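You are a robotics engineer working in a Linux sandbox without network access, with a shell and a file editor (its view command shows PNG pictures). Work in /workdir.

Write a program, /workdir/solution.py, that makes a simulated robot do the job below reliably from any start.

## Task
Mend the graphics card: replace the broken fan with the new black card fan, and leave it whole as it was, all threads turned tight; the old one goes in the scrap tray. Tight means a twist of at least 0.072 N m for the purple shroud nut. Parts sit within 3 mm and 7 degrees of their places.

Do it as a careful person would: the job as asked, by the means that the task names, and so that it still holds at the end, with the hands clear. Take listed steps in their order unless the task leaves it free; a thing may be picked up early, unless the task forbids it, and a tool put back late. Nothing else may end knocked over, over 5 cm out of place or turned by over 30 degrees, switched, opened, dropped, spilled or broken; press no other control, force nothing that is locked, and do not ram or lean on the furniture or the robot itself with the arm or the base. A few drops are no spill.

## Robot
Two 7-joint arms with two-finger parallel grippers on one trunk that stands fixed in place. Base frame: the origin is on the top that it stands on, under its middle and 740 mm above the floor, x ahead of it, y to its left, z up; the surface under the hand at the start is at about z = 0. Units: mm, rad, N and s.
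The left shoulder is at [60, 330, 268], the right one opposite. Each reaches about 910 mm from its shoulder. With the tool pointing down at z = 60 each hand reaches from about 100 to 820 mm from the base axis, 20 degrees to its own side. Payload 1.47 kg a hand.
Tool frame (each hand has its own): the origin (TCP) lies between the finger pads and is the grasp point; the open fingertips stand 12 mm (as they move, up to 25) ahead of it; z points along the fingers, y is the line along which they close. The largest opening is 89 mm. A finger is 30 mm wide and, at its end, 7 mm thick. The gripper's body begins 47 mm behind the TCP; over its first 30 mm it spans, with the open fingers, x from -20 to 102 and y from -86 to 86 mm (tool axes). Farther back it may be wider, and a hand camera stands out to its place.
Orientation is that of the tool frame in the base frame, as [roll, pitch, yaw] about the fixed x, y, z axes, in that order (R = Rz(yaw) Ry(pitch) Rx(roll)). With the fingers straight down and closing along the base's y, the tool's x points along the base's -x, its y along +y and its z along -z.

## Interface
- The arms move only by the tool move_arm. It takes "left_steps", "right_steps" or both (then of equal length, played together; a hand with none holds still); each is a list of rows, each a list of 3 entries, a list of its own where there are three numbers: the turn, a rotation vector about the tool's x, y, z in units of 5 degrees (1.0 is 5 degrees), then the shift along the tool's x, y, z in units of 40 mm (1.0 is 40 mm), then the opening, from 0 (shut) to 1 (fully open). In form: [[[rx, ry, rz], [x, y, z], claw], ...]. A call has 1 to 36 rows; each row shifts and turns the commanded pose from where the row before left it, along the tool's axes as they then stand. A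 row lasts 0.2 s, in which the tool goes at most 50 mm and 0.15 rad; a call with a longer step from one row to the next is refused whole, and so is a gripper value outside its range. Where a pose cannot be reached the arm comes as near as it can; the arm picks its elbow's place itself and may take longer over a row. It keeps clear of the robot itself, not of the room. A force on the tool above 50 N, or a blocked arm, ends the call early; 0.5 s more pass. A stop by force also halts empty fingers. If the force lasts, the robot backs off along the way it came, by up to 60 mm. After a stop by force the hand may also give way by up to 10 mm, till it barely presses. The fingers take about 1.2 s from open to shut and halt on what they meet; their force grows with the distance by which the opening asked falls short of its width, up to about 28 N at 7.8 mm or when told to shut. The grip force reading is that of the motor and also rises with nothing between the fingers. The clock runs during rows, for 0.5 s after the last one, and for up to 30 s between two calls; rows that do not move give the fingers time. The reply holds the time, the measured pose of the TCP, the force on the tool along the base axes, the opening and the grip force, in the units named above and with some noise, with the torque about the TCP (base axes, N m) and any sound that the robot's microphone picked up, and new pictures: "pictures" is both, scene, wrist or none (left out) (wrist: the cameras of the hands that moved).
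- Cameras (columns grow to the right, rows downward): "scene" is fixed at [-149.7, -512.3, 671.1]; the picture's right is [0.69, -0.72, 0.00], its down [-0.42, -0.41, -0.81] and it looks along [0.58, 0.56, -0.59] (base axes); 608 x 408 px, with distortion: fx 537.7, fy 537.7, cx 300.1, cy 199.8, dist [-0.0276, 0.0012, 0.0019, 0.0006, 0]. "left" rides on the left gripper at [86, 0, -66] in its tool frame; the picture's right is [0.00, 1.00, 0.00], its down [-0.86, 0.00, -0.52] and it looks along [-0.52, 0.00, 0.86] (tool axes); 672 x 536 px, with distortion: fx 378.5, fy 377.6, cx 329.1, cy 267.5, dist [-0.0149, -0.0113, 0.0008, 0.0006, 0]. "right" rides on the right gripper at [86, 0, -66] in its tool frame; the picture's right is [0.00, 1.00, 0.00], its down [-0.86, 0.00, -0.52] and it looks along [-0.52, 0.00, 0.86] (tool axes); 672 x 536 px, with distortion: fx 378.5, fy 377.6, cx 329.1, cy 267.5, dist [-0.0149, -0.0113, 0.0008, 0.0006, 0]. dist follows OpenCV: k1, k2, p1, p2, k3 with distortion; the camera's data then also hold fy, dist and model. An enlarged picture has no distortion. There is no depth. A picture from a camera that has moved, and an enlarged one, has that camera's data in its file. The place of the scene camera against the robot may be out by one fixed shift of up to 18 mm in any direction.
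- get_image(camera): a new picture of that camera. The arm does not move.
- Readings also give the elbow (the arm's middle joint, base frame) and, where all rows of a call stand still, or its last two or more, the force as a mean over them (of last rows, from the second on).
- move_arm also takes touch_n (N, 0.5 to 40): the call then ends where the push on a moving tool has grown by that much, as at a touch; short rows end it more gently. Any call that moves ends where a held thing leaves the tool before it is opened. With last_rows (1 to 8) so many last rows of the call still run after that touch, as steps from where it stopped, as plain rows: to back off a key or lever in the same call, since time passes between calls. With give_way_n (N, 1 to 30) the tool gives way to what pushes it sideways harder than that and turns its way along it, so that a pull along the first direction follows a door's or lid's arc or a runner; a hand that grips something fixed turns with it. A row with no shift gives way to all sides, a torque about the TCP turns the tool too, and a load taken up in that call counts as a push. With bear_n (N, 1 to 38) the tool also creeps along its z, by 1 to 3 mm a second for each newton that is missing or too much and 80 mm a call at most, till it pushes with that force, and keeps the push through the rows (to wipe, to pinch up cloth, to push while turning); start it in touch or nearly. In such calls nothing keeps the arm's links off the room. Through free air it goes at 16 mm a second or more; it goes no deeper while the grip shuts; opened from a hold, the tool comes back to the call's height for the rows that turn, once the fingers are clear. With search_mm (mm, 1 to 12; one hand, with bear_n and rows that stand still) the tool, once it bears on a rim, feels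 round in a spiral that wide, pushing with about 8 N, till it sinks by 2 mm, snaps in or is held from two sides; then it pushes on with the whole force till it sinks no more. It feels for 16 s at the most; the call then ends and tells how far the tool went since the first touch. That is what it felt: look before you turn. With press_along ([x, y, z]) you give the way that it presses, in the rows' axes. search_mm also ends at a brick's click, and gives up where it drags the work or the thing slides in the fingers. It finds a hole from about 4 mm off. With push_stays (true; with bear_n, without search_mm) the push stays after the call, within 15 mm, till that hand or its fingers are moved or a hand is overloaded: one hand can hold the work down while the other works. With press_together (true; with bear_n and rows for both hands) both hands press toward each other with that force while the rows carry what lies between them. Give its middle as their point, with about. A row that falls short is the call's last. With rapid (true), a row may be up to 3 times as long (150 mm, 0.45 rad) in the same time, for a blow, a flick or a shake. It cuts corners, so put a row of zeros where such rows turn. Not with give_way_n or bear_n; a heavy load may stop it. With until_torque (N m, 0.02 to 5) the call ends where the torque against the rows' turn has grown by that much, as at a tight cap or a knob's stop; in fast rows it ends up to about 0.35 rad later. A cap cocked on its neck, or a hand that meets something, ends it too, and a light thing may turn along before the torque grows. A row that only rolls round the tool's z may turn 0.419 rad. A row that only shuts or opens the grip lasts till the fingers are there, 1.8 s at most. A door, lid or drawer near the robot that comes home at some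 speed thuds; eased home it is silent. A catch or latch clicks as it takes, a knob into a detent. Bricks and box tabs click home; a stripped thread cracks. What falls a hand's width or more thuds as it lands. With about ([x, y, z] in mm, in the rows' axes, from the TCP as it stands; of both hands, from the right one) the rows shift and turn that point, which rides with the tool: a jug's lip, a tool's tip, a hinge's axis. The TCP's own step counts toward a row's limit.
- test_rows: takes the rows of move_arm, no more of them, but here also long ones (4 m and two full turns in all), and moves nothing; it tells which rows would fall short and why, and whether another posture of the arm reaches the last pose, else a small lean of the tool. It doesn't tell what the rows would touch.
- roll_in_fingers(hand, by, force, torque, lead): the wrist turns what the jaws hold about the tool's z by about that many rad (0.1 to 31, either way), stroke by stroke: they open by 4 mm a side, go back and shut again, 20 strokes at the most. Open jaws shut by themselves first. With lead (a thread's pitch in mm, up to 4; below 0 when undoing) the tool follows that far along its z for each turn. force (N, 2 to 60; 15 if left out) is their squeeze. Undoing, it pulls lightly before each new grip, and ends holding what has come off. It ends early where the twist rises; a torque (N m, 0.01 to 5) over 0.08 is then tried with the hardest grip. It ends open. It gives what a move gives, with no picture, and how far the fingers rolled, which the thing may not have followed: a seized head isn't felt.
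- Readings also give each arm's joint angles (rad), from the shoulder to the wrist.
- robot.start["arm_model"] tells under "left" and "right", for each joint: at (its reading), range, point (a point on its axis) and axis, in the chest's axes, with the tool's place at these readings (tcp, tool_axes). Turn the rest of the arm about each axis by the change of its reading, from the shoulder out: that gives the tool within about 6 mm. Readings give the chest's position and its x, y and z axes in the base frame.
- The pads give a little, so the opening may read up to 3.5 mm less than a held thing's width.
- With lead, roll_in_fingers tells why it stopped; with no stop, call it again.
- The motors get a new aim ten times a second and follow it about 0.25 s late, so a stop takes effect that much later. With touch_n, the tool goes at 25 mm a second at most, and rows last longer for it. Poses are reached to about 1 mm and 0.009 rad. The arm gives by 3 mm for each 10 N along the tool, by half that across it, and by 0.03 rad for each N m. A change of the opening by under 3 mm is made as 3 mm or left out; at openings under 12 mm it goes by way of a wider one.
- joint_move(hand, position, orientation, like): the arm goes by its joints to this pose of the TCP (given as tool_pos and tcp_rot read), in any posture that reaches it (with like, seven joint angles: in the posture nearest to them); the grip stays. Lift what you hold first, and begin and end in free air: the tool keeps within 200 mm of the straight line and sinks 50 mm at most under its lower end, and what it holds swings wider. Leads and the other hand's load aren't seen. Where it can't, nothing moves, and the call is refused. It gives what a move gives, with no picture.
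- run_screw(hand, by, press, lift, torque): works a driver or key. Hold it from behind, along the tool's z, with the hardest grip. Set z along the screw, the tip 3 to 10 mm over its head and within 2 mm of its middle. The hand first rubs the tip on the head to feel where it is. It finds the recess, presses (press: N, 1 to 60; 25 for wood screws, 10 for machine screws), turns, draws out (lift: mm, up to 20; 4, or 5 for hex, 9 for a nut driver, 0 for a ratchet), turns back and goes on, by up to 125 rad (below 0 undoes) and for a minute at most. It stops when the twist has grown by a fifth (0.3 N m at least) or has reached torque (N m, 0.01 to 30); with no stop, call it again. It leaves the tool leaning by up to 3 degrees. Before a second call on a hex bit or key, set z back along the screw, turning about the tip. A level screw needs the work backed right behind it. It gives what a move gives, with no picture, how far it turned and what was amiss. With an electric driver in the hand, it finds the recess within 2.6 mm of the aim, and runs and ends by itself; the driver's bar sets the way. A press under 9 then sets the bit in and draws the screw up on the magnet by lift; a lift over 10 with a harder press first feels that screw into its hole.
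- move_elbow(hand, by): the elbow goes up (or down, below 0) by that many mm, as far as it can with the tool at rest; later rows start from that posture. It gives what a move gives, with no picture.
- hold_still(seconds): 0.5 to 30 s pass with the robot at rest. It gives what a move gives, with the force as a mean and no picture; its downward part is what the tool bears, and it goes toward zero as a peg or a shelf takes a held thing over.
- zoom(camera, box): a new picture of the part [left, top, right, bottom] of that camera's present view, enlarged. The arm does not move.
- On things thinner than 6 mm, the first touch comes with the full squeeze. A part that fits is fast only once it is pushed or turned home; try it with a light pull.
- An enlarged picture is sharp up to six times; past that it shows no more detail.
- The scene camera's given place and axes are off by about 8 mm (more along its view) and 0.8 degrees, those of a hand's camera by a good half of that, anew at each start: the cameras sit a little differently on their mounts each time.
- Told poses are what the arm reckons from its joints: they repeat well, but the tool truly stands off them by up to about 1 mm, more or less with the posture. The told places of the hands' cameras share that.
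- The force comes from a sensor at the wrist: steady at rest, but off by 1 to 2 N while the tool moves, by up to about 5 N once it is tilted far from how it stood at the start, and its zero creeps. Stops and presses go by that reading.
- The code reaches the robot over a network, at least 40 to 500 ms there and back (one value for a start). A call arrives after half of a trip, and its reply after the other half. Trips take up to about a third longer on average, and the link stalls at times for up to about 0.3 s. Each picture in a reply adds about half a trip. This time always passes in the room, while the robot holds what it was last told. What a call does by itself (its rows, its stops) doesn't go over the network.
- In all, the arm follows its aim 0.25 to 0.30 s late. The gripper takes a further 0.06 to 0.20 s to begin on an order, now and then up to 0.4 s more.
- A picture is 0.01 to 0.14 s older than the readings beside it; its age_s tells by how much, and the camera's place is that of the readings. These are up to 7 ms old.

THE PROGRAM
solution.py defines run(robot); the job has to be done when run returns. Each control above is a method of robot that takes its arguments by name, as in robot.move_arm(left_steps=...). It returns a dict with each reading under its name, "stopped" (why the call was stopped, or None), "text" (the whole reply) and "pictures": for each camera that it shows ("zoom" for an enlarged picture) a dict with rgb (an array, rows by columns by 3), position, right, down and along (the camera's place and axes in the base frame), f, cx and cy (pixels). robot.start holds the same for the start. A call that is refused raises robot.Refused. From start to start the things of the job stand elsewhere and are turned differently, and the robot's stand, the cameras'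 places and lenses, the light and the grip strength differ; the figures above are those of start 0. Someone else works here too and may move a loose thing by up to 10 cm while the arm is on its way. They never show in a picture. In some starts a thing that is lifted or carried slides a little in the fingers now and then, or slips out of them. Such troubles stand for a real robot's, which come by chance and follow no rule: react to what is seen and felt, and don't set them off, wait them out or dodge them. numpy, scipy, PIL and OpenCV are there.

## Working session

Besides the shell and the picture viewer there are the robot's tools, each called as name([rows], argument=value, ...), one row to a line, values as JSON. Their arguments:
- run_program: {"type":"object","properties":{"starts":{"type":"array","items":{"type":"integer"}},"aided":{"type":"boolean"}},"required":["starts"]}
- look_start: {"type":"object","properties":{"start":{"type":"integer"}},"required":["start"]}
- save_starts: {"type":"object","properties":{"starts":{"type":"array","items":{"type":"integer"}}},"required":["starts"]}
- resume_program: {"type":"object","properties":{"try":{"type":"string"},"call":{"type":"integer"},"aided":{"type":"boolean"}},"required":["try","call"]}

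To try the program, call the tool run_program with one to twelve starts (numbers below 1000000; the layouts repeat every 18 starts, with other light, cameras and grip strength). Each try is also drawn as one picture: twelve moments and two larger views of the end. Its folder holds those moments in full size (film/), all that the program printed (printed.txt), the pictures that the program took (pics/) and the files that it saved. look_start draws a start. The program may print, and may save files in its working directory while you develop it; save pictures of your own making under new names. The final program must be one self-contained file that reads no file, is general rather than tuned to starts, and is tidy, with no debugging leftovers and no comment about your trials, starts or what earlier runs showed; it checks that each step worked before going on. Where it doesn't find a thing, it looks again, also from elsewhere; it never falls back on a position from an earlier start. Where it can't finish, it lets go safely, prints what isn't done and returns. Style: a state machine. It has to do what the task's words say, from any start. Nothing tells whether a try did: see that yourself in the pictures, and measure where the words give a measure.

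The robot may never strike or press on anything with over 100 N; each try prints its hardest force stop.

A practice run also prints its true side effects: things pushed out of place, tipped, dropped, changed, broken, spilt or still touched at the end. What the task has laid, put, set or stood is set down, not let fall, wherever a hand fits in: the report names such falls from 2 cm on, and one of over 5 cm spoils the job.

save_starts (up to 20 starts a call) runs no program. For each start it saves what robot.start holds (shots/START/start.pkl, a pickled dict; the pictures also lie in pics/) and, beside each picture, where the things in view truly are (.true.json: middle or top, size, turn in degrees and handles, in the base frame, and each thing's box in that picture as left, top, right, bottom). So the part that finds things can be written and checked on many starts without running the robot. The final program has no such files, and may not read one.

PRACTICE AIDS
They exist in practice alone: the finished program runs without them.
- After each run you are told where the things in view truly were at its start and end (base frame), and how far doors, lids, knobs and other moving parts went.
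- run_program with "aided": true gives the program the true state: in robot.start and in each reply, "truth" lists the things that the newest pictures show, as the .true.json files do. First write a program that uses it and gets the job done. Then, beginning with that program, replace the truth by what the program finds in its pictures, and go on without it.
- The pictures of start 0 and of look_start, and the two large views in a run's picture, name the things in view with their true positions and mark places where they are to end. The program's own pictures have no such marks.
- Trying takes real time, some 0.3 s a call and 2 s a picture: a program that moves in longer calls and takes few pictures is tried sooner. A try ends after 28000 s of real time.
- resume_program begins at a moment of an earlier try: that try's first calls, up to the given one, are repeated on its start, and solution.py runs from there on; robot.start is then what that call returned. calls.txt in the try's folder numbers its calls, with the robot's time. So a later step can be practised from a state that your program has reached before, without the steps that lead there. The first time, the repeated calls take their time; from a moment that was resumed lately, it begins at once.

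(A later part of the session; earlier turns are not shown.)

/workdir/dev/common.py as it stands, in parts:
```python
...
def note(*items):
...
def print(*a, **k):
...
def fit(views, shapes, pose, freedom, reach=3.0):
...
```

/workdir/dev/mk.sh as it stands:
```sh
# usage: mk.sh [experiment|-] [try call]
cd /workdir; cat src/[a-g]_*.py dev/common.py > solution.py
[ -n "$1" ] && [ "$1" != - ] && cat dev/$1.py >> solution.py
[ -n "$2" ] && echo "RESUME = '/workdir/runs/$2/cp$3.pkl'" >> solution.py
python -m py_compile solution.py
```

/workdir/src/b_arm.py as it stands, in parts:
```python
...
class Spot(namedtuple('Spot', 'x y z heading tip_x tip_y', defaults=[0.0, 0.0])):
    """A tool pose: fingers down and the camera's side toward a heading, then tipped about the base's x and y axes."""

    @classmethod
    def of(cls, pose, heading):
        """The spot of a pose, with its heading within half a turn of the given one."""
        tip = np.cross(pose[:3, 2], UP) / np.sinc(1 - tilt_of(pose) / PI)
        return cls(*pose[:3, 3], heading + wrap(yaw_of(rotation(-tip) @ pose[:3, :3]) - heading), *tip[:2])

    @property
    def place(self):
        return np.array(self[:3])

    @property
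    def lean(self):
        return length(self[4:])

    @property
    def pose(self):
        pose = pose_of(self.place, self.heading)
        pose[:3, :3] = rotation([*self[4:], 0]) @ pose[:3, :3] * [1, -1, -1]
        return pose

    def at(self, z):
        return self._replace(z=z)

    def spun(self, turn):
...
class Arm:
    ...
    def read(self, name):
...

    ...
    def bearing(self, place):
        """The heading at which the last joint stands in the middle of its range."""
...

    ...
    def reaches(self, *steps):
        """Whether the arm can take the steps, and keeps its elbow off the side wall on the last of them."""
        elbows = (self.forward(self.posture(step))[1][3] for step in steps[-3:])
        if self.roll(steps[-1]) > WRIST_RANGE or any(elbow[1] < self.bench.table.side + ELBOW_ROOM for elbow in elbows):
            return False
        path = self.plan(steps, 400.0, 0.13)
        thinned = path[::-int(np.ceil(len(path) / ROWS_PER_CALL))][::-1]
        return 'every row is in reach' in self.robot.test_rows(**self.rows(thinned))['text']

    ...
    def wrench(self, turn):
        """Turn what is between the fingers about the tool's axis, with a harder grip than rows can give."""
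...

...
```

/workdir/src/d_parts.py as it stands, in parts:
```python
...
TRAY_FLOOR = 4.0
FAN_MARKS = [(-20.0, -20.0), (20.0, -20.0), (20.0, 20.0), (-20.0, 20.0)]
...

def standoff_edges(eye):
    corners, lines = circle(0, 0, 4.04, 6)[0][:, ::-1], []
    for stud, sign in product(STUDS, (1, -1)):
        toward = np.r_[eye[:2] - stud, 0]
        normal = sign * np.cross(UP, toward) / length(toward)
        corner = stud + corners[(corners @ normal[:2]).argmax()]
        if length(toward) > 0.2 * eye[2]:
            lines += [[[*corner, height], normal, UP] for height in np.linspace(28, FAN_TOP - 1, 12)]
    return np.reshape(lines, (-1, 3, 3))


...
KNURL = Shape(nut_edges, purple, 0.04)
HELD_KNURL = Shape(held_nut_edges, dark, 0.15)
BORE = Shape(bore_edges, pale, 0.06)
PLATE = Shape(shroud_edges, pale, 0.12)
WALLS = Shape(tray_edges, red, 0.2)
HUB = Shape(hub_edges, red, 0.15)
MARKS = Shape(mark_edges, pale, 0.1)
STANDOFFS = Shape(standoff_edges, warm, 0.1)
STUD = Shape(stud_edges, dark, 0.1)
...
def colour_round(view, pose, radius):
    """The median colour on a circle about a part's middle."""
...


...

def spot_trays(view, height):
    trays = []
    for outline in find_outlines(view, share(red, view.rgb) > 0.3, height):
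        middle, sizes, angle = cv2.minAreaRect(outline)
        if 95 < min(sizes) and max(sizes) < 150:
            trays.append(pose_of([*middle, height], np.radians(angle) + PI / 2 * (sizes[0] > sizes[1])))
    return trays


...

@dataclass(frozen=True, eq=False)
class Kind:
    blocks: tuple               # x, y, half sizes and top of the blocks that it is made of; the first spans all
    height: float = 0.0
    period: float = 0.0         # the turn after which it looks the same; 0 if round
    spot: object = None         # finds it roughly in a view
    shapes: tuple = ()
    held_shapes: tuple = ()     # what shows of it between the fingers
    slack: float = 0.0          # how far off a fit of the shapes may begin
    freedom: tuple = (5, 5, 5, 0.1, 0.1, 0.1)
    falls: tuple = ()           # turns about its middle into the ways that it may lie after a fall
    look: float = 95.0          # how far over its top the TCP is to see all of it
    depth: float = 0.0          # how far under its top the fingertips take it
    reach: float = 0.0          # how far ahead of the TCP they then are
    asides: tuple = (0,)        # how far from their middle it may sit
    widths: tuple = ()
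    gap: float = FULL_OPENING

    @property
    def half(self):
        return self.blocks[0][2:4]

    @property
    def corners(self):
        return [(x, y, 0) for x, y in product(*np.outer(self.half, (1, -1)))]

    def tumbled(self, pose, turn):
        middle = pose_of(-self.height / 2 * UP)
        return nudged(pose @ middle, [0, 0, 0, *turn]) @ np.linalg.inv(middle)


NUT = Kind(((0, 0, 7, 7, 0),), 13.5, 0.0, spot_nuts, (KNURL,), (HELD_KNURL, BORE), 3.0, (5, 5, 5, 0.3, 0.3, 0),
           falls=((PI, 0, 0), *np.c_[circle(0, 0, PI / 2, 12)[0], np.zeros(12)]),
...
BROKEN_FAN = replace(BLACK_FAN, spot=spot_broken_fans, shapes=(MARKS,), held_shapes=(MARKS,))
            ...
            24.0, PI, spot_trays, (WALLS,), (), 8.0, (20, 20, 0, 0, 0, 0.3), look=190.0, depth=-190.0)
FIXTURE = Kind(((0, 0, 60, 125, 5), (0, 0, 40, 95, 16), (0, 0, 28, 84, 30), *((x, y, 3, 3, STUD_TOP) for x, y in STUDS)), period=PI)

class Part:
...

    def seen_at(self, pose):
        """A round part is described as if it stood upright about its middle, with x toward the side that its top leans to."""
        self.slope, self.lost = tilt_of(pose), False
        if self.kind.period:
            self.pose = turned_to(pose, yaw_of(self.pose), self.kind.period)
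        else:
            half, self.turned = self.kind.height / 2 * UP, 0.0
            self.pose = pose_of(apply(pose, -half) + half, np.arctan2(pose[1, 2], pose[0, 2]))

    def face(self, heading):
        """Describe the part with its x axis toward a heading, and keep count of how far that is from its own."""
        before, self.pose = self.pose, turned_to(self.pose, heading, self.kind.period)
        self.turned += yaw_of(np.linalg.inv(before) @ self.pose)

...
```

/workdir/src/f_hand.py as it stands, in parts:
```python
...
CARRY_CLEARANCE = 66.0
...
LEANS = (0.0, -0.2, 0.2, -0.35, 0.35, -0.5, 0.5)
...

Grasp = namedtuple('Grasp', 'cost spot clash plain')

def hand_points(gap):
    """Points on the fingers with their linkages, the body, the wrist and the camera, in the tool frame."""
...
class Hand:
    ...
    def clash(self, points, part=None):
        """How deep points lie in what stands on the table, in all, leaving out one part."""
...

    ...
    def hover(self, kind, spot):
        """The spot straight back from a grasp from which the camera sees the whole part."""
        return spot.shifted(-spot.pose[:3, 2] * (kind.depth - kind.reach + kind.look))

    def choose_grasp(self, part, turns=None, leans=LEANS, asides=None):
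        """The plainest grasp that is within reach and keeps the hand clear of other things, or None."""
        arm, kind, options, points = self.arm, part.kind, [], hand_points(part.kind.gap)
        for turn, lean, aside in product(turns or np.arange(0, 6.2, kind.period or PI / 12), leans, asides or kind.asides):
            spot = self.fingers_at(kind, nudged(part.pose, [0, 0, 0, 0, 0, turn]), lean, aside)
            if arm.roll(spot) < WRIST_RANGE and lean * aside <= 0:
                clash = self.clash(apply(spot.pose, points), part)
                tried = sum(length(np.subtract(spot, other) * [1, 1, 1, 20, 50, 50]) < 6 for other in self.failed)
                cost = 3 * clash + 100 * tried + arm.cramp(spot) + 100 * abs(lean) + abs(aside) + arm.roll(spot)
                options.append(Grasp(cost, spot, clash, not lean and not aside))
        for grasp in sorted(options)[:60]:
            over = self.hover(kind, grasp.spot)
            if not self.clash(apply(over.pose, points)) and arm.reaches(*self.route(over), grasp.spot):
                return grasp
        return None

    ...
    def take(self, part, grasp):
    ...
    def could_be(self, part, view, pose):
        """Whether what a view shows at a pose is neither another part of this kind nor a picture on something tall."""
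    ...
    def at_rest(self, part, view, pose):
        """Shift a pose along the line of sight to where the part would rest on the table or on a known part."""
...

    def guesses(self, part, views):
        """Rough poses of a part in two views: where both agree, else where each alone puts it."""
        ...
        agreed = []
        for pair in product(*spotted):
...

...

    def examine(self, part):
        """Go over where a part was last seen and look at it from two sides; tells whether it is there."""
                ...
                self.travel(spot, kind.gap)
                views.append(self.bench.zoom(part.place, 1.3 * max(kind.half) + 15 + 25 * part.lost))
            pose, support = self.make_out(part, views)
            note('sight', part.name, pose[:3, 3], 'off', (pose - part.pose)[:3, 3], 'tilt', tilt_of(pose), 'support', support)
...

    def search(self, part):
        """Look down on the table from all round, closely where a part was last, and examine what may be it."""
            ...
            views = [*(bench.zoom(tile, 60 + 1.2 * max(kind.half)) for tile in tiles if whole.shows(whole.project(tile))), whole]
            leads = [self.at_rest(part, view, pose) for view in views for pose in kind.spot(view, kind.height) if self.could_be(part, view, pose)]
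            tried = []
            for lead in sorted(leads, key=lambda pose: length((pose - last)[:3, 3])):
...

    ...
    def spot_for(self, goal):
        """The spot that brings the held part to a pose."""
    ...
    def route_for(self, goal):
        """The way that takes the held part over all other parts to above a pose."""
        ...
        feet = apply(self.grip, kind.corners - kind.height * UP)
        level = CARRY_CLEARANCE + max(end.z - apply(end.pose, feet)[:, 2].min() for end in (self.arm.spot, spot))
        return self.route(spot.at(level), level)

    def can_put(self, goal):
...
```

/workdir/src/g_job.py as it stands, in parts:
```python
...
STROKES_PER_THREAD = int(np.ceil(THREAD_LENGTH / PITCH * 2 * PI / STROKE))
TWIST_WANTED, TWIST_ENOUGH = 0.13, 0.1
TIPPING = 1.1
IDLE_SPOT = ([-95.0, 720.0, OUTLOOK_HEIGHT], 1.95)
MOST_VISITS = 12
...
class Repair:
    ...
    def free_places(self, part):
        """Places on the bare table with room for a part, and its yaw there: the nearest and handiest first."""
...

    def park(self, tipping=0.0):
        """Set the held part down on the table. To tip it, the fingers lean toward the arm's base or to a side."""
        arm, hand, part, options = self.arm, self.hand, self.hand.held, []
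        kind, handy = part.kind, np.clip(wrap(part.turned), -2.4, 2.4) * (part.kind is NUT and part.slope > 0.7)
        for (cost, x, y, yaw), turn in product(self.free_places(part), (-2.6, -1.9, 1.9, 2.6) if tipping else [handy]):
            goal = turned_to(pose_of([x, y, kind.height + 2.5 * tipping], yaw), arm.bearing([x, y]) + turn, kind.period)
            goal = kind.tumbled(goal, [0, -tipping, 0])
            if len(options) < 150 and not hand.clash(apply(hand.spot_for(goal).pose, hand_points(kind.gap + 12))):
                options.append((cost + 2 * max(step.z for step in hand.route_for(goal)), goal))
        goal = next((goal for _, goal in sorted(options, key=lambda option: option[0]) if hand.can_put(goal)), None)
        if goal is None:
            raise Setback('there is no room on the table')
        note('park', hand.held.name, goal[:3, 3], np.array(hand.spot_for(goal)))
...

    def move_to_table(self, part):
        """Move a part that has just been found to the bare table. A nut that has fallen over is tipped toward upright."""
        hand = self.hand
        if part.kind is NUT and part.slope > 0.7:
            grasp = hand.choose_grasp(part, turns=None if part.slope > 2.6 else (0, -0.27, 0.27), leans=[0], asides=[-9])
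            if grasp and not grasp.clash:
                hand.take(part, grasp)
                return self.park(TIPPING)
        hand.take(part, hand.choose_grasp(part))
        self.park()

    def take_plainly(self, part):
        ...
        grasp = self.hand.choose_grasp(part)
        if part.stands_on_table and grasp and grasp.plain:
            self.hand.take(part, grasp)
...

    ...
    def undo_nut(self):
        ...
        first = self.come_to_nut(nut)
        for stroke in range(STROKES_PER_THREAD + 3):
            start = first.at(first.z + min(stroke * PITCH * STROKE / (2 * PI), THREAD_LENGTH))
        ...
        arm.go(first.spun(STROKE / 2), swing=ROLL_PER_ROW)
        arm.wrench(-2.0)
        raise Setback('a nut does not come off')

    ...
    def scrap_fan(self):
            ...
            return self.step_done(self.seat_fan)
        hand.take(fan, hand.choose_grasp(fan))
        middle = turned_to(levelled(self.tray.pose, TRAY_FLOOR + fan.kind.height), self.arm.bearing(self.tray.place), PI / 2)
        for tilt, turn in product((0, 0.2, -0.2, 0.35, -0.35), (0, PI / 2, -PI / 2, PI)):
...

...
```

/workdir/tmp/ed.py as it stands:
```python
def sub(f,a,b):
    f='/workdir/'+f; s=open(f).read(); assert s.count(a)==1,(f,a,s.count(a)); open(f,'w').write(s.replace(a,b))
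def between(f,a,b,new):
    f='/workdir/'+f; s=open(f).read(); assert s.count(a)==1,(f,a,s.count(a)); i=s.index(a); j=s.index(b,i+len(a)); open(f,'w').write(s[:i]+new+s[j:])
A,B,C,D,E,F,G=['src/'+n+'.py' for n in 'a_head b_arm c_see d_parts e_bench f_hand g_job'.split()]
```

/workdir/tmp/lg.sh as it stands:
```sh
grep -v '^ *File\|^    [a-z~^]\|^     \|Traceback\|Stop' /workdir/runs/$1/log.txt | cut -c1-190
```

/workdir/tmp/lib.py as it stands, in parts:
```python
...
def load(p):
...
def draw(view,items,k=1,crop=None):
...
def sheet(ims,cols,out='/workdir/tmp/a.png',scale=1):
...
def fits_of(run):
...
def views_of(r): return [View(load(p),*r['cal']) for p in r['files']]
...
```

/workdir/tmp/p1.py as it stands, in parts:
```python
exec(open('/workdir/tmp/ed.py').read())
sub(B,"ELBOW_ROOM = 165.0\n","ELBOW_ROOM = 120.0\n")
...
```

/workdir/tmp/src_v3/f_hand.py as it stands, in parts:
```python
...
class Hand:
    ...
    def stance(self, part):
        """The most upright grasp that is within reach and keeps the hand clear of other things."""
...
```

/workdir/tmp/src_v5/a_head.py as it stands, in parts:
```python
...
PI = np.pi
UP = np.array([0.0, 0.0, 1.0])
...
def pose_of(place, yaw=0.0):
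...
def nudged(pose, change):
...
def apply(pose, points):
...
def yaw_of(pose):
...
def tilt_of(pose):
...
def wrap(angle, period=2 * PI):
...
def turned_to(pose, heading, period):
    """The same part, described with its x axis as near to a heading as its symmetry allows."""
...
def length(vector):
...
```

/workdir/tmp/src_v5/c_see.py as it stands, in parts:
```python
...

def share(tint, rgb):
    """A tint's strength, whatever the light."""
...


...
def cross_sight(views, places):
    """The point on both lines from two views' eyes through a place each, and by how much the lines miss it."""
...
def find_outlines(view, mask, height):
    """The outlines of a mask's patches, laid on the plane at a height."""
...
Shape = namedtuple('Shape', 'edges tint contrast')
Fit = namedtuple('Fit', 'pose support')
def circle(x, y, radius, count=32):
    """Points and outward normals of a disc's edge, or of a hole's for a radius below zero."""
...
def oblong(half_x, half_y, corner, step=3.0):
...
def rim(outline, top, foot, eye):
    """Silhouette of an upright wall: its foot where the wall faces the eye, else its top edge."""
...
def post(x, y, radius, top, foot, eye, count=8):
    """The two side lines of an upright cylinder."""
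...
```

resume_program(try="035_start201", call=224)

```text
start 201: the program ran to its end; ended at 883 s after 161 calls; force stops 0; side effects: none; picture: runs/039_start201/film.png
truly, at the start (base frame, mm): black card fan middle [180.0, -14.0, 36.0], turned -90.0 degrees; black card fan middle [293.0, 58.0, 6.0], turned -49.0 degrees; white fan shroud middle [180.0, -50.0, 45.0], turned -90.0 degrees; purple shroud nut middle [159.0, 26.0, 52.0], turned -90.0 degrees; purple shroud nut middle [201.0, 26.0, 52.0], turned -90.0 degrees; purple shroud nut middle [159.0, -126.0, 52.0], turned -90.0 degrees; purple shroud nut middle [201.0, -126.0, 52.0], turned -90.0 degrees; broken fan middle [180.0, -86.0, 36.0], turned -90.0 degrees; scrap tray top [165.0, 180.0, 4.0], turned -90.0 degrees; graphics card leaflet middle [450.0, 9.0, 133.0], turned -88.0 degrees; scrap tray middle [165.0, 180.0, 12.0], turned -90.0 degrees; twin fan card middle [180.0, -50.0, 34.0], turned -90.0 degrees; blue controller card middle [240.0, 413.0, 36.0], turned -90.0 degrees
truly, at the end (base frame, mm): black card fan middle [180.0, -14.0, 36.0], turned -90.0 degrees; black card fan middle [293.0, 58.0, 6.0], turned -49.0 degrees; white fan shroud middle [180.0, -50.0, 45.0], turned -90.0 degrees; purple shroud nut middle [159.0, 26.0, 52.0], turned -90.0 degrees; purple shroud nut middle [265.0, 124.0, 7.0], turned -137.0 degrees; purple shroud nut middle [326.0, -313.0, 7.0], turned -89.0 degrees; broken fan middle [180.0, -86.0, 36.0], turned -90.0 degrees; scrap tray top [165.0, 180.0, 4.0], turned -90.0 degrees; scrap tray middle [165.0, 180.0, 12.0], turned -90.0 degrees; twin fan card middle [180.0, -50.0, 34.0], turned -90.0 degrees; graphics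 card leaflet middle [450.0, 9.0, 133.0], turned -88.0 degrees; blue controller card middle [240.0, 413.0, 36.0], turned -90.0 degrees; yellow backup module middle [130.0, 395.0, 20.0], turned -90.0 degrees; black cage fan middle [140.0, 465.0, 22.0], turned -90.0 degrees; white air filter middle [265.0, 510.0, 35.0], turned -90.0 degrees; black cage fan middle [85.0, 465.0, 22.0], turned -90.0 degrees
undo_nut: a nut does not come off
undo_nut: a nut does not come off
EXCEPTION Stop()
```

```bash
cd /workdir && sh tmp/lg.sh 039_start201; cat > tmp/tr.py <<'E'
import re,sys
run,a,b=sys.argv[1],int(sys.argv[2]),int(sys.argv[3])
for l in open(f'/workdir/runs/{run}/trace.txt'):
    n=int(l.split()[0])
    if a<=n<=b:
        g=re.findall(r'\[([^]]*)\]',l); o=re.search(r'\] ([\d.]+) \[',l).group(1)
        print(n,l.split()[1][:5],g[0],'j7',g[1].split(',')[-1],'open',o,'F',g[3],'M',g[4].split(',')[-1])
E
python tmp/tr.py 039_start201 268 300
```

```text
== undo_nut turn 2 call 224 t 475.0
   226 elbow 0.442 [64.0, -313.1, 564.9] [-0.18 0.04 0.25]
   230 on stud [-1.70 0.09 -0.13] support 0.910
   258 tug 8 -1.700 15.300
   263 tug 9 -2.370 15.300
   268 tug 10 -2.420 15.300
   273 tug 11 -1.960 15.500
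!! 277 undo_nut: a nut does not come off
== undo_nut turn 2 call 279 t 616.5
   282 elbow 0.737 [63.9, -313.1, 565.0] [-0.28 0.14 0.15]
   286 on stud [-1.65 0.05 0.10] support 0.938
   314 tug 8 -2.320 16.000
   319 tug 9 -2.460 16.000
   324 tug 10 -2.460 14.800
   329 tug 11 -1.830 15.500
!! 333 undo_nut: a nut does not come off
== undo_nut turn 2 call 335 t 758.7
   338 elbow 0.742 [61.9, -312.0, 565.0] [0.02 0.04 0.15]
   342 on stud [-1.51 0.56 1.08] support 0.959
   370 tug 8 -0.020 14.800
   370 grip [0.04 -0.02 14.50] opening 14.800 spot [200.77 26.73 79.39 3.49 -0.00 0.00]
   371 park nut [265.00 125.00 13.50] [265.00 125.00 28.00 1.15 -0.00 0.00]
   374 elbow 0.281 [116.1, -211.0, 535.0] [0.00 -0.30 0.18]
   378 lowered [-0.19 -0.24 -0.40] [-0.20 0.00 -0.10]
== check_nut_parked turn 2 call 380 t 875.9
   385 sight nut [264.96 125.03 13.36] off [0.15 0.27 0.26] tilt 0.011 support 0.993
== undo_nut turn 3 call 385 t 882.7
268 move_ 200.5, 26.3, 78.6 j7  -2.309 open 15.3 F -0.25, -0.1, -2.57 M  0.01
269 move_ 200.9, 26.5, 77.3 j7  -2.304 open 15.3 F -0.2, -0.3, 0.5 M  0.04
270 move_ 200.7, 26.2, 77.2 j7  2.288 open 24.4 F 0.0, 0.3, -0.3 M  0.0
271 move_ 200.8, 26.2, 77.2 j7  2.283 open 24.4 F -0.17, 0.21, -0.32 M  0.0
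272 move_ 200.4, 26.3, 77.1 j7  -2.3 open 15.5 F -0.5, 0.1, -0.3 M  0.01
273 move_ 200.5, 26.2, 78.4 j7  -2.304 open 15.5 F -0.1, -0.1, -2.28 M  0.02
274 move_ 200.6, 26.5, 77.3 j7  -2.299 open 15.5 F 0.3, 0.5, -0.2 M  0.06
275 move_ 201.1, 26.1, 77.2 j7  2.278 open 24.4 F -0.1, 0.2, -0.2 M  0.0
276 move_ 200.6, 27.0, 73.4 j7  0.012 open 24.4 F -0.1, 0.2, -0.1 M  0.01
277 roll_ 201.6, 25.8, 73.2 j7  -2.007 open 23.9 F 0.08, 0.37, -0.24 M  0.0
278 move_ 201.6, 25.8, 73.1 j7  -2.007 open 32.1 F -0.15, 0.2, -0.2 M  0.0
279 move_ 201.2, 25.7, 105.3 j7  -2.072 open 32.1 F -0.46, 0.0, -0.03 M  0.0
280 move_ 201.0, 25.6, 119.5 j7  -0.117 open 26.0 F -0.21, -0.04, -0.33 M  0.0
281 joint 202.1, 26.3, 120.3 j7  -0.052 open 26.0 F -0.2, 0.1, -0.2 M  0.0
282 joint 202.0, 26.3, 120.2 j7  -0.009 open 26.0 F -0.2, 0.1, -0.5 M  0.0
283 move_ 202.0, 26.3, 120.3 j7  -0.009 open 26.0 F -0.19, 0.03, -0.38 M  0.01
285 move_ 202.0, 26.5, 120.1 j7  2.257 open 26.0 F -0.02, -0.07, -0.22 M  0.0
287 move_ 201.2, 26.5, 72.7 j7  2.295 open 26.0 F -0.2, 0.1, -0.3 M  0.0
288 move_ 201.2, 26.6, 72.9 j7  2.295 open 26.0 F -0.17, 0.05, -0.21 M  0.01
289 move_ 201.2, 26.5, 72.5 j7  -2.283 open 15.5 F -0.6, 0.4, -0.1 M  0.02
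290 move_ 201.0, 26.4, 72.7 j7  2.3 open 24.8 F -0.1, 0.0, -0.3 M  0.01
291 move_ 200.7, 26.4, 73.6 j7  2.297 open 24.8 F -0.19, 0.01, -0.25 M  0.01
292 move_ 200.5, 26.2, 73.4 j7  -2.286 open 15.5 F 0.2, -1.4, -0.1 M  0.0
293 move_ 200.8, 26.3, 73.2 j7  2.306 open 23.7 F -0.3, 0.0, -0.2 M  0.0
294 move_ 200.9, 26.5, 74.3 j7  2.302 open 23.7 F -0.13, 0.08, -0.24 M  0.01
295 move_ 200.9, 26.4, 74.2 j7  -2.295 open 15.5 F -0.3, -0.1, 0.0 M  -0.03
296 move_ 200.9, 26.2, 73.8 j7  2.295 open 23.7 F -0.3, 0.1, -0.3 M  0.0
297 move_ 200.7, 26.4, 74.8 j7  2.288 open 23.7 F -0.37, 0.04, -0.31 M  0.0
298 move_ 201.1, 26.5, 74.6 j7  -2.297 open 15.5 F -0.4, 0.7, -0.5 M  0.0
299 move_ 200.6, 26.3, 74.2 j7  2.295 open 23.7 F -0.2, 0.2, -0.3 M  0.0
300 move_ 200.7, 26.5, 74.3 j7  2.292 open 23.7 F -0.36, -0.04, -0.26 M  -0.01
```

```bash
cd /workdir && python - <<'E'
exec(open('/workdir/tmp/ed.py').read())
sub(G,"arm.wrench(-2.0)","arm.wrench(-2 * PI)")
sub(G,"range(STROKES_PER_THREAD + 3)","range(STROKES_PER_THREAD + 2)")
E
for s in 198 205; do sh tmp/lg.sh 035_start$s | awk '/DROP broken/{p=1} p{print; n++} n>16{exit}' | cut -c1-130; ls runs/035_start$s/pics | wc -l; done; ls runs/035_start198/ | grep -v cp
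```

```text
   369 DROP broken fan [316.00 113.50 94.70]
!! 371 scrap_fan: the broken fan slipped out of the fingers
== scrap_fan turn 0 call 373 t 764.4
   378 sight scrap tray [315.17 130.69 24.00] off [-0.08 0.05 0.00] tilt 0.000 support 0.924
!! 418 scrap_fan: the broken fan was not found
== scrap_fan turn 0 call 420 t 808.0
   425 sight scrap tray [315.48 130.80 24.00] off [0.32 0.10 0.00] tilt 0.000 support 0.868
!! 465 scrap_fan: the broken fan was not found
== scrap_fan turn 0 call 467 t 852.7
   472 sight scrap tray [315.40 130.69 24.00] off [-0.09 -0.11 0.00] tilt 0.000 support 0.737
!! 515 scrap_fan: the broken fan was not found
== scrap_fan turn 0 call 517 t 898.6
   522 sight scrap tray [315.32 130.67 24.00] off [-0.08 -0.02 0.00] tilt 0.000 support 0.868
!! 562 scrap_fan: the broken fan was not found
== scrap_fan turn 0 call 564 t 943.2
   569 sight scrap tray [315.20 130.64 24.00] off [-0.12 -0.03 0.00] tilt 0.000 support 0.878
!! 609 scrap_fan: the broken fan was not found
912
   680 DROP broken fan [269.90 96.90 98.10]
!! 682 scrap_fan: the broken fan slipped out of the fingers
== scrap_fan turn 0 call 684 t 1422.6
   687 elbow 0.368 [114.2, -210.0, 535.0] [-0.34 -0.15 0.10]
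   691 sight scrap tray [264.90 181.39 24.00] off [-0.14 0.25 0.00] tilt 0.000 support 0.822
!! 734 scrap_fan: the broken fan was not found
== scrap_fan turn 0 call 736 t 1486.6
   741 sight scrap tray [264.78 181.62 24.00] off [-0.12 0.23 0.00] tilt 0.000 support 0.875
!! 781 scrap_fan: the broken fan was not found
== scrap_fan turn 0 call 783 t 1544.6
   788 sight scrap tray [264.93 181.21 24.00] off [0.16 -0.42 0.00] tilt 0.000 support 0.822
!! 831 scrap_fan: the broken fan was not found
== scrap_fan turn 0 call 833 t 1605.2
   838 sight scrap tray [264.96 181.69 24.00] off [0.03 0.48 0.00] tilt 0.000 support 0.812
!! 881 scrap_fan: the broken fan was not found
== scrap_fan turn 0 call 883 t 1665.3
   888 sight scrap tray [265.16 181.49 24.00] off [0.20 -0.20 0.00] tilt 0.000 support 0.822
1138
calls.txt
film
film.png
fits.pkl
log.txt
pics
printed.txt
solution.py
trace.txt
```

```bash
cd /workdir && cat > tmp/w3.py <<'E'
exec(open('/workdir/tmp/lib.py').read())
ims=[]
for run,call in (('035_start198',378),('035_start205',691)):
    r=[r for r in fits_of(run) if r['call']==call][-1]
    for p in r['files']: ims.append(load(p)['rgb'])
r=[r for r in fits_of('035_start198') if r['shapes']==['MARKS']][0]
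for p in r['files']: ims.append(load(p)['rgb'])
print([i.shape for i in ims])
sheet(ims,2,scale=0.8)
E
python tmp/w3.py
```

```text
[(538, 672, 3), (538, 672, 3), (538, 672, 3), (538, 672, 3), (538, 672, 3), (538, 672, 3)]
```

View /workdir/tmp/a.png

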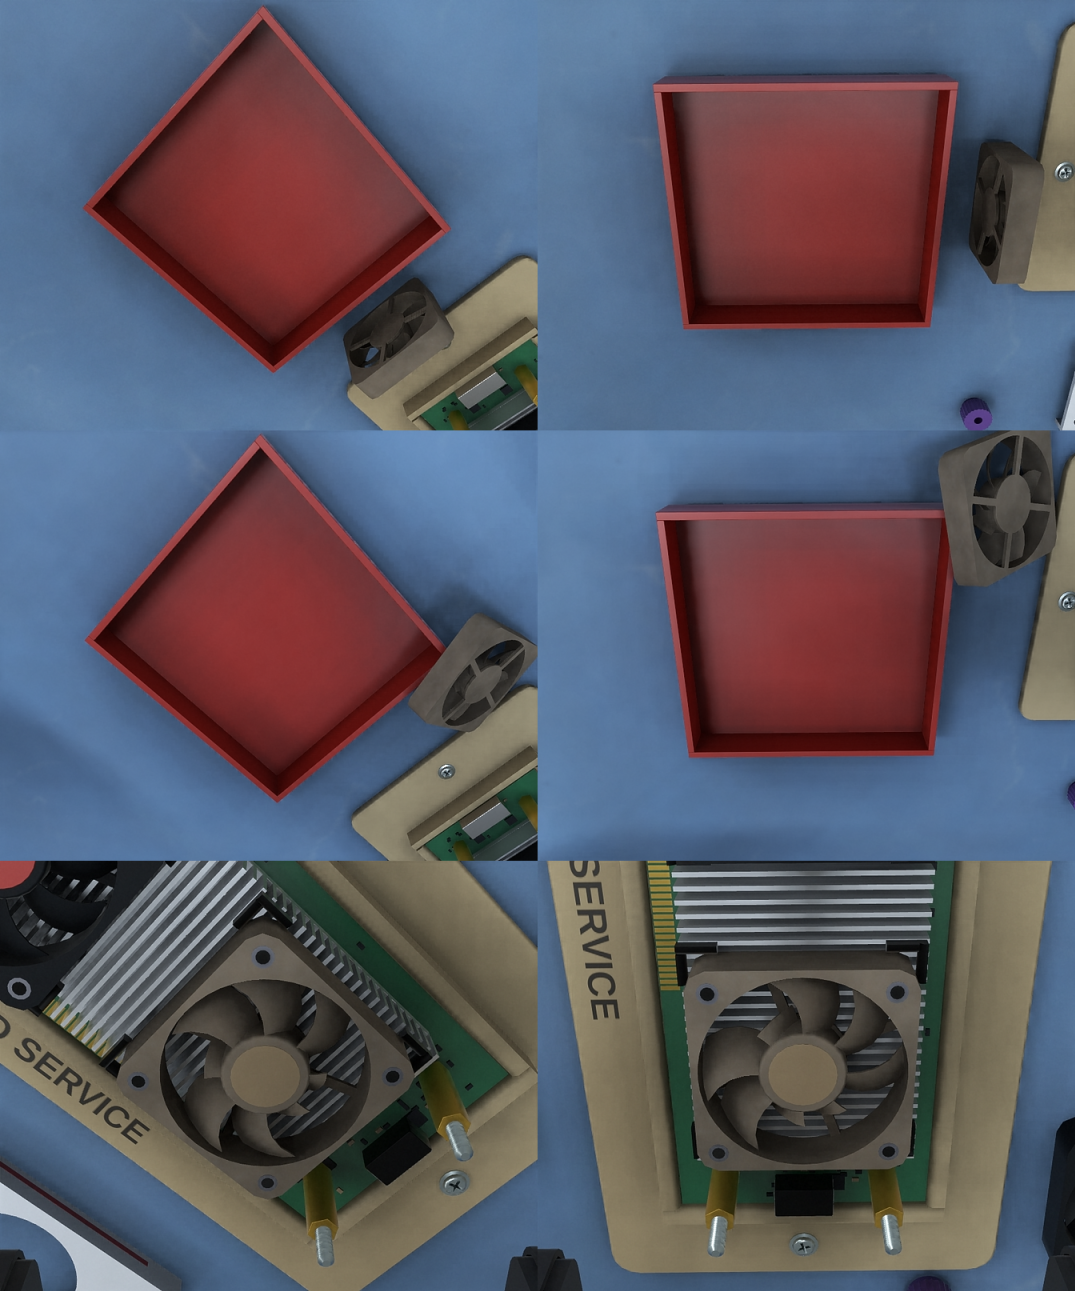

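```bash
cd /workdir && cat > tmp/w4.py <<'E'
exec(open('/workdir/tmp/lib.py').read())
ims=[]
def panel(v):
    rgb=v.rgb; mx=rgb.max(-1); sat=(mx-rgb.min(-1))/(rgb.mean(-1)+.15); w=share(warm,rgb)
    a=np.clip(rgb*150,0,255).astype(np.uint8)
    f=lambda x:cv2.applyColorMap(np.clip(x*255,0,255).astype(np.uint8),cv2.COLORMAP_TURBO)[...,::-1]
    return [a,f(mx/1.5),f((w+.4)/1.0)]
for run,call,k in (('035_start198',378,0),('035_start205',691,0)):
    r=[r for r in fits_of(run) if r['call']==call][-1]
    ims+= [i[230:,330:] for i in panel(views_of(r)[k])]
r=[r for r in fits_of('035_start205') if r['shapes']==['MARKS']][0]
ims+=[cv2.resize(i,(342,274),interpolation=cv2.INTER_AREA) for i in panel(views_of(r)[0])]
sheet(ims,3)
E
python tmp/w4.py
```

```text
(no output)
```

View /workdir/tmp/a.png

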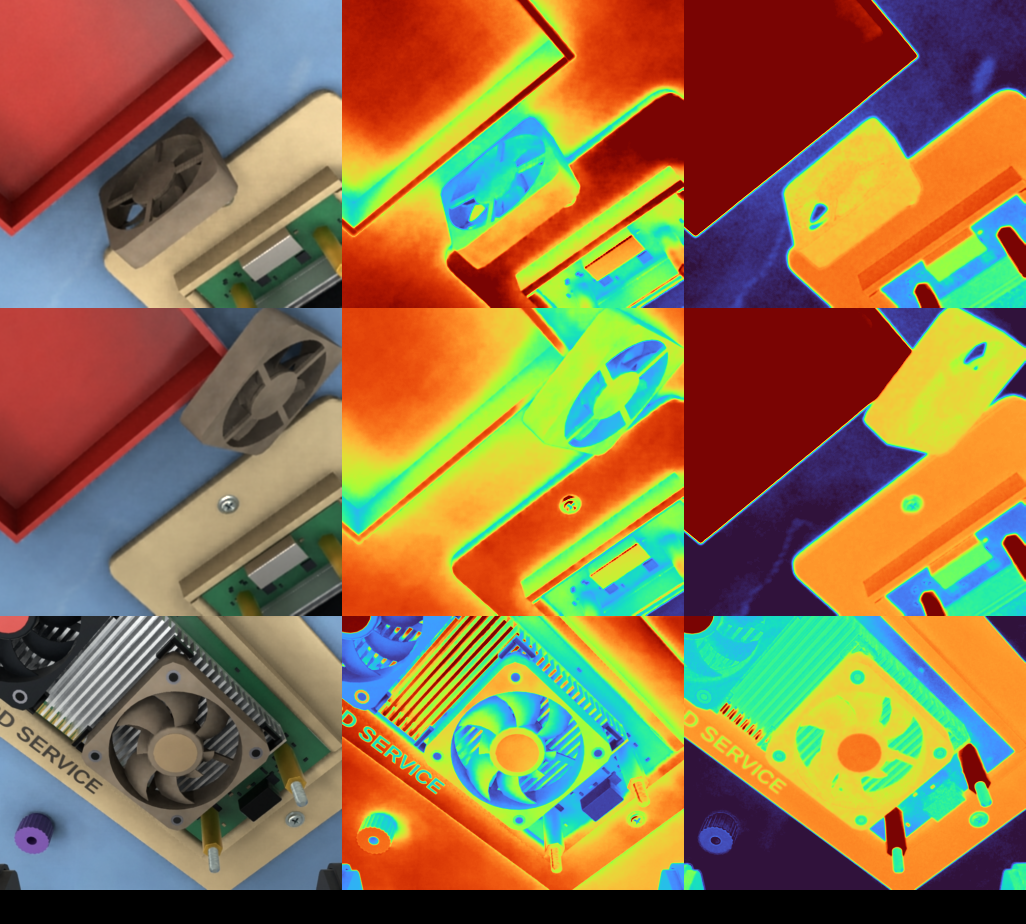

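```bash
cd /workdir && cat > tmp/p2.py <<'E'
exec(open('/workdir/tmp/ed.py').read())
sub(C,'''def share(tint, rgb):''','''def dusty(rgb):
    """Nearness to the broken fan's greyish brown."""
    return -np.minimum(abs(share(warm, rgb) - 0.21), 0.25)


def black(rgb):
    return -np.minimum(rgb.max(-1), 0.9)


def share(tint, rgb):''')
sub(D,'''def standoff_edges(eye):''','''def frame_edges(eye):
    """The silhouette of a fan's frame from any side."""
    faces = [rim(oblong(25, 25, 5), *((z, np.nan) if shows else (np.nan, z)), eye) for z, shows in ((0, eye[2] > 0), (-12, eye[2] < -12))]
    corners = np.concatenate([post(x, y, 5, -1, -11, eye, 4) for x, y in FAN_MARKS])
    return np.concatenate([*faces, corners[(corners[:, 0, :2] * corners[:, 1, :2] > 0).all(1)]])


def standoff_edges(eye):''')
sub(D,"STANDOFFS = Shape(","BLACK_FRAME = Shape(frame_edges, black, 0.1)\nDUSTY_FRAME = Shape(frame_edges, dusty, 0.04)\nSTANDOFFS = Shape(")
sub(D,'''def spot_trays(view, height):''','''def spot_frames(view, height, tint, levels):
    """Patches of a fan's colour and size, however it lies."""
    frames, strength = [], tint(view.rgb)
    span = int(6 * view.focal[0] / (view.eye[2] - height)) | 1
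    for level in levels:
        for outline in find_outlines(view, cv2.blur(1.0 * (strength > level), (span, span)) > 0.4, height - 6):
            middle, sizes, angle = cv2.minAreaRect(outline)
            if 12 < min(sizes) and 44 < max(sizes) < 85 and cv2.contourArea(outline) > 0.55 * np.prod(sizes):
                frame = pose_of([*middle, height], np.radians(angle))
                frames += [frame] * all(length((frame - other)[:3, 3]) > 3 for other in frames)
    return frames


def spot_black_frames(view, height):
    return spot_frames(view, height, black, (-0.35, -0.45, -0.55))


def spot_dusty_frames(view, height):
    return spot_frames(view, height, dusty, (-0.06, -0.09, -0.12))


def spot_trays(view, height):''')
E
python tmp/p2.py; cat > tmp/w5.py <<'E'
exec(open('/workdir/tmp/lib.py').read())
import time
ims=[]
falls=[(0,0,0)]+[t*np.array(a) for t in (-1.1,-.55,.55,1.1,PI/2) for a in ((1,0,0),(0,1,0))]
for run,call in (('035_start198',378),('035_start205',691)):
    r=[r for r in fits_of(run) if r['call']==call][-1]; views=views_of(r)
    sp=[spot_dusty_frames(v,12) for v in views]
    print([[ (p[:3,3].round(1).tolist(),round(yaw_of(p),2)) for p in s] for s in sp])
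    gs=[]
    for pair in product(*sp):
        place,gap=cross_sight(views,[p[:3,3]-6*UP for p in pair]); print(place,gap)
        gs+=[pose_of(place+6*UP-p[:3,3])@p for p in pair]
    t=time.time()
    fits=[fit(views,[DUSTY_FRAME],BROKEN_FAN.tumbled(g,turn),(6,6,6,.3,.3,.3),7) for g,turn in product(gs[:2],falls)]
    print(np.array([f.support for f in fits]),time.time()-t)
    best=max(fits,key=lambda f:f.support); best=fit(views,[DUSTY_FRAME],best.pose,(6,6,6,.3,.3,.3),7)
    print(best.support,apply(best.pose,[0,0,-6]),tilt_of(best.pose))
    ims+=[draw(v,[(DUSTY_FRAME,best.pose)])[(230 if k==0 else 0):,330:][:340] for k,v in enumerate(views)]
sheet(ims,4)
E
python tmp/w5.py
```

```text
[[([312.0, 32.1, 12.0], np.float64(1.54))], [([308.7, 37.2, 12.0], np.float64(0.01)), ([314.6, 36.6, 12.0], np.float64(0.0))]]
[316.74  45.22  28.66] 0.7983639652787197
[316.26  39.6   16.96] 3.733097444692969
[0.42 0.2  0.5  0.2  0.45 0.22 0.44 0.21 0.44 0.21 0.9  0.4  0.52 0.18 0.42 0.2  0.46 0.21 0.5  0.2  0.9  0.27] 0.47532057762145996
0.9097222222222222 [317.23  44.5   23.23] 1.5811884736258182
[[([318.6, 97.2, 12.0], np.float64(0.27)), ([306.9, 92.5, 12.0], np.float64(0.27))], [([317.7, 100.5, 12.0], np.float64(0.28))]]
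[319.1  104.37  19.6 ] 0.2977408479770718
[314.16 105.14  26.54] 11.859299915849903
[0.62 0.41 0.26 0.9  0.94 0.95 0.94 0.72 0.26 0.48 0.1  0.94 0.4  0.28 0.93 0.94 0.95 0.93 0.73 0.26 0.47 0.19] 0.4832737445831299
0.9477611940298507 [320.53 103.99  17.03] 0.6343536433693775
```

View /workdir/tmp/a.png

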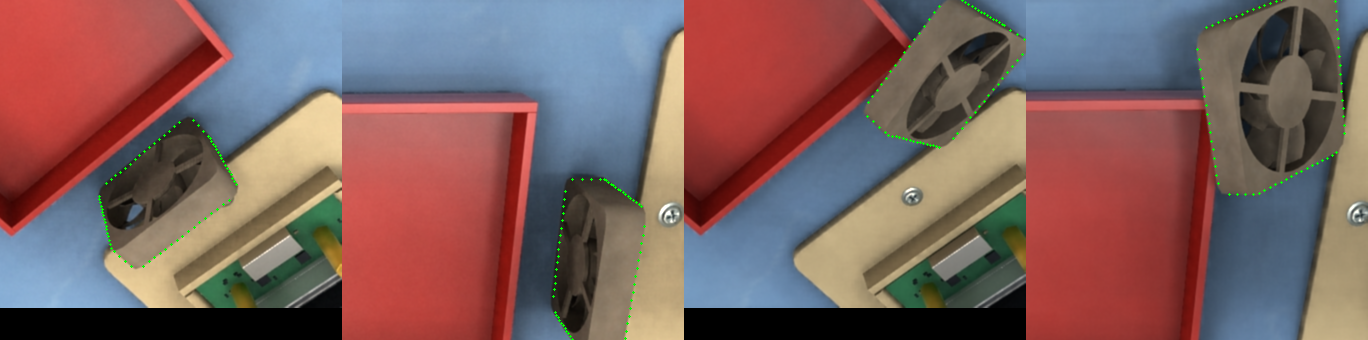

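```bash
cd /workdir && cat > tmp/p3.py <<'E'
exec(open('/workdir/tmp/ed.py').read())
between(D,"@dataclass(frozen=True, eq=False)","    look: float = 95.0",'''def red_side_up(views, pose):
    """A black fan's pose, turned over if the face that shows best says that the red hub is on the other side."""
    def squareness(sight):
        eye = apply(np.linalg.inv(sides[sight[1]]), sight[0].eye)
        return eye[2] / length(eye)

    sides = [pose, BLACK_FAN.tumbled(pose, [PI, 0, 0])]
    view, side = max(product(views, (0, 1)), key=squareness)
    return sides[side if share(red, colour_round(view, sides[side], 4)) > 0.35 else 1 - side]


@dataclass(frozen=True)
class Look:
    """One way to make a part out."""
    spot: object                # finds it roughly in a view
    shapes: tuple
    slack: float                # how far off a fit of the shapes may begin
    freedom: tuple = (5, 5, 5, 0.1, 0.1, 0.1)
    turns: tuple = ((0, 0, 0),)  # about its middle, into the ways that it may lie
    support: float = 0.55       # the share of its edges that has to show


@dataclass(frozen=True, eq=False)
class Kind:
    blocks: tuple               # x, y, half sizes and top of the blocks that it is made of; the first spans all
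    height: float = 0.0
    period: float = 0.0         # the turn after which it looks the same; 0 if round
    looks: tuple = ()           # as it should lie, and as it may lie after a fall
    held_shapes: tuple = ()     # what shows of it between the fingers
    rights: float = PI          # the slope from which it drops back upright
''')
sub(D,"    look: float = 95.0          # how far over","    hover: float = 95.0         # how far over")
between(D,"NUT = Kind(","FIXTURE = Kind(",'''NUT_UPRIGHT = Look(spot_nuts, (KNURL,), 3.0, (5, 5, 5, 0.3, 0.3, 0))
NUT_FALLEN = replace(NUT_UPRIGHT, turns=((PI, 0, 0), *np.c_[circle(0, 0, PI / 2, 12)[0], np.zeros(12)]))
SHROUD_LEVEL = Look(spot_shrouds, (PLATE,), 7.0)
SHROUD_FALLEN = replace(SHROUD_LEVEL, turns=tuple(product((-0.2, 0.2), (-0.2, 0.2), [0])))
BLACK_FAN_UPRIGHT = Look(spot_black_fans, (MARKS, HUB), 1.2)
BLACK_FAN_FALLEN = Look(spot_black_frames, (BLACK_FRAME,), 7.0, (6, 6, 6, 0.3, 0.3, 0.3), support=0.7,
                        turns=((0, 0, 0), *np.kron([[-1.1], [-0.55], [0.55], [1.1], [PI / 2]], np.eye(3)[:2])))
BROKEN_FAN_UPRIGHT = Look(spot_broken_fans, (MARKS,), 1.2)
BROKEN_FAN_FALLEN = replace(BLACK_FAN_FALLEN, spot=spot_dusty_frames, shapes=(DUSTY_FRAME,))
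TRAY_LEVEL = Look(spot_trays, (WALLS,), 8.0, (20, 20, 0, 0, 0, 0.3))

NUT = Kind(((0, 0, 7, 7, 0),), 13.5, 0.0, (NUT_UPRIGHT, NUT_FALLEN), (HELD_KNURL, BORE), rights=0.47,
           depth=10.8, reach=25.3, asides=(0, -9, 9), widths=(11.5, 21.0), gap=26.0)
SHROUD = Kind(((0, 0, 29, 84, 0), (0, 0, 24, 6, 9)), 10.0, PI, (SHROUD_LEVEL, SHROUD_FALLEN), (PLATE,),
              depth=-1.7, reach=25.3, widths=(10.0, 14.0), gap=34.0)
BLACK_FAN = Kind(((0, 0, 25, 25, 0),), 12.0, PI / 2, (BLACK_FAN_UPRIGHT, BLACK_FAN_FALLEN), (MARKS, HUB), rights=0.7,
                 depth=8.5, reach=23.0, widths=(48.0, 52.0), gap=64.0)
BROKEN_FAN = replace(BLACK_FAN, looks=(BROKEN_FAN_UPRIGHT, BROKEN_FAN_FALLEN))
TRAY = Kind(((0, 0, 55, 60, TRAY_FLOOR - 24), *((x, 0, 1.5, 60, 0) for x in (-53.5, 53.5)), *((0, y, 55, 1.5, 0) for y in (-58.5, 58.5))),
            24.0, PI, (TRAY_LEVEL,), hover=190.0, depth=-190.0)
''')
between(D,"    def seen_at(self, pose):","    def face(self",'''    def seen_at(self, pose):
        """A round or fallen part is described as if upright about its middle, with x toward the side that its top leans to."""
        kind, self.slope, self.lost = self.kind, tilt_of(pose), False
        if kind.period and not self.fallen:
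            self.pose = turned_to(pose, yaw_of(self.pose), kind.period)
        else:
            down = np.arctan2(-pose[2, 1], -pose[2, 0])
            pose = nudged(pose, [0, 0, 0, 0, 0, down - (wrap(down, kind.period) if kind.period else 0)])
            self.pose, self.turned = kind.tumbled(pose, [0, -np.arctan2(-pose[2, 0], pose[2, 2]), 0]), 0.0

''')
sub(D,'''    @property
    def stands_on_table(self):''','''    @property
    def fallen(self):
        return self.slope > self.kind.rights

    @property
    def upside_down(self):
        return self.slope > 2.7

    @property
    def stands_on_table(self):''')
sub(D,'''    def tumbled(self, pose, turn):''','''    def stance(self, slope):
        """How high its middle is when it touches the table at a slope."""
        return self.half[0] * np.sin(slope) + self.height / 2 * abs(np.cos(slope))

    def tumbled(self, pose, turn):''')
sub(F,"Grasp = namedtuple('Grasp', 'cost spot clash plain')","Grasp = namedtuple('Grasp', 'cost spot clash lean aside')")
sub(F,"kind.depth - kind.reach + kind.look","kind.depth - kind.reach + kind.hover")
sub(F,"        for turn, lean, aside in product(turns or np.arange(0, 6.2, kind.period or PI / 12), leans, asides or kind.asides):",
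"        period = PI if kind.period and part.fallen and not part.upside_down else kind.period or PI / 12\n        for turn, lean, aside in product(turns or np.arange(0, 6.2, period), leans, asides or kind.asides):")
sub(F,"clash, not lean and not aside))","clash, lean, aside))")
between(F,"    def guesses(self, part, views):","    def examine(self",'''    def guesses(self, part, look, views):
        """Rough poses of a part in two views: where both agree, else where each alone puts it."""
        spotted = [[pose for pose in look.spot(view, part.place[2]) if self.could_be(part, view, pose)][:4] for view in views]
        agreed = []
        for pair in product(*spotted):
            place, gap = cross_sight(views, [pose[:3, 3] for pose in pair])
            if gap < 0.3 * max(part.kind.half) + 1 and look.freedom[2] and 0 < place[2] < 90:
                agreed += [pose_of(place - pose[:3, 3]) @ pose for pose in pair]
        return agreed or sum(spotted, [])

    def make_out(self, part, views):
        """A part's pose in two views, or None: as it should lie, and failing that, as it may lie after a fall."""
        kind, best = part.kind, Fit(None, 0.0)
        for look in kind.looks:
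            starts = [kind.tumbled(pose, turn) for pose, turn in product(self.guesses(part, look, views), look.turns)]
            fits = [fit(views, look.shapes, pose, look.freedom, look.slack) for pose in [*starts, part.pose]]
            fits = [found for found in fits if self.could_be(part, views[1], found.pose) and -3 < found.pose[2, 3] < 90]
            if fits:
                found = fit(views, look.shapes, max(fits, key=lambda found: found.support).pose, look.freedom, look.slack)
                note('sight', part.name, kind.looks.index(look), found.pose[:3, 3], 'off', (found.pose - part.pose)[:3, 3], 'tilt', tilt_of(found.pose), 'support', found.support)
                best = found if found.support > max(look.support, best.support) else best
            if best.support > 0.88:
                break
        return red_side_up(views, best.pose) if best.support and kind is BLACK_FAN else best.pose

''')
sub(D,"@dataclass(frozen=True)\nclass Look","@dataclass(frozen=True, eq=False)\nclass Look")
between(F,"            pose, support = self.make_out(part, views)","                return False\n            before",'''            pose = self.make_out(part, views)
            if pose is None:
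''')
sub(F,"+ 15 + 25 * part.lost","+ 15 + 25 * (part.lost or part.fallen)")
sub(F,"            leads = [self.at_rest(part, view, pose) for view in views for pose in kind.spot(view, kind.height) if self.could_be(part, view, pose)]\n",
'''            leads = [self.at_rest(part, view, pose) for view, spot in product(views, {look.spot for look in kind.looks})
                     for pose in spot(view, kind.height) if self.could_be(part, view, pose)]
''')
sub(F,"        level = CARRY_CLEARANCE + max(","        level = CARRY_CLEARANCE + kind.stance(self.held.slope * self.held.fallen) - kind.height / 2\n        level += max(")
between(G,"    def park(self","        if goal is None:",'''    def park(self, tipping=0.0):
        """Set the held part down on the table. To tip it, the fingers lean toward the arm's base or to a side."""
        arm, hand, part, options = self.arm, self.hand, self.hand.held, []
        kind, slope = part.kind, part.fallen * part.slope - tipping
        turns = (-2.6, -1.9, 1.9, 2.6) if tipping else [part.fallen * np.clip(wrap(part.turned), -2.4, 2.4)]
        for (cost, x, y, yaw), turn in product(self.free_places(part), turns):
            goal = pose_of([x, y, kind.stance(slope) + kind.height / 2], yaw)
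            goal = kind.tumbled(turned_to(goal, arm.bearing([x, y]) + turn, 0 if part.fallen else kind.period), [0, -tipping, 0])
            if len(options) < 150 and not hand.clash(apply(hand.spot_for(goal).pose, hand_points(kind.gap + 12))):
                options.append((cost + 2 * max(step.z for step in hand.route_for(goal)), goal))
        goal = next((goal for _, goal in sorted(options, key=lambda option: option[0]) if hand.can_put(goal)), None)
''')
between(G,"    def move_to_table(self","        hand.take(part, hand.choose_grasp(part))",'''    def move_to_table(self, part):
        """Move a part that has just been found to the bare table. If it has fallen over, tip it toward upright."""
        hand, kind = self.hand, part.kind
        if part.slope > kind.rights + 0.25:
            turns, leans, asides = ((0, -0.27, 0.27), [0], [-9]) if kind is NUT else ([0], LEANS, [0])
            leans = [lean for lean in leans if kind is NUT or part.slope + lean - STEEPEST_LEAN < ON_EDGE]
            grasp = hand.choose_grasp(part, None if part.upside_down else turns, leans, asides)
            if grasp and not grasp.clash:
                hand.take(part, grasp)
                return self.park(min(part.slope - kind.rights, STEEPEST_LEAN - grasp.lean))
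''')
sub(G,"TIPPING = 1.1\n","STEEPEST_LEAN = 1.1\nON_EDGE = 1.72\n")
sub(G,"grasp and grasp.plain:","grasp and not grasp.lean and not grasp.aside:")
sub(G,"        hand.take(fan, hand.choose_grasp(fan))\n","        if fan.fallen:\n            self.move_to_table(fan)\n            return self.scrap_fan\n        hand.take(fan, hand.choose_grasp(fan))\n")
E
python tmp/p3.py; grep -n "GOOD_SUPPORT\|\.look\b\|\.falls\|kind\.spot\|kind\.shapes" src/*.py; sh dev/mk.sh e_stop 035_start198 373
```

```text
src/f_hand.py:9:GOOD_SUPPORT = 0.55
src/f_hand.py:216:        if support < GOOD_SUPPORT:
src/g_job.py:139:        if found.support < GOOD_SUPPORT or length((found.pose - stud)[:3, 3]) > 7:
```

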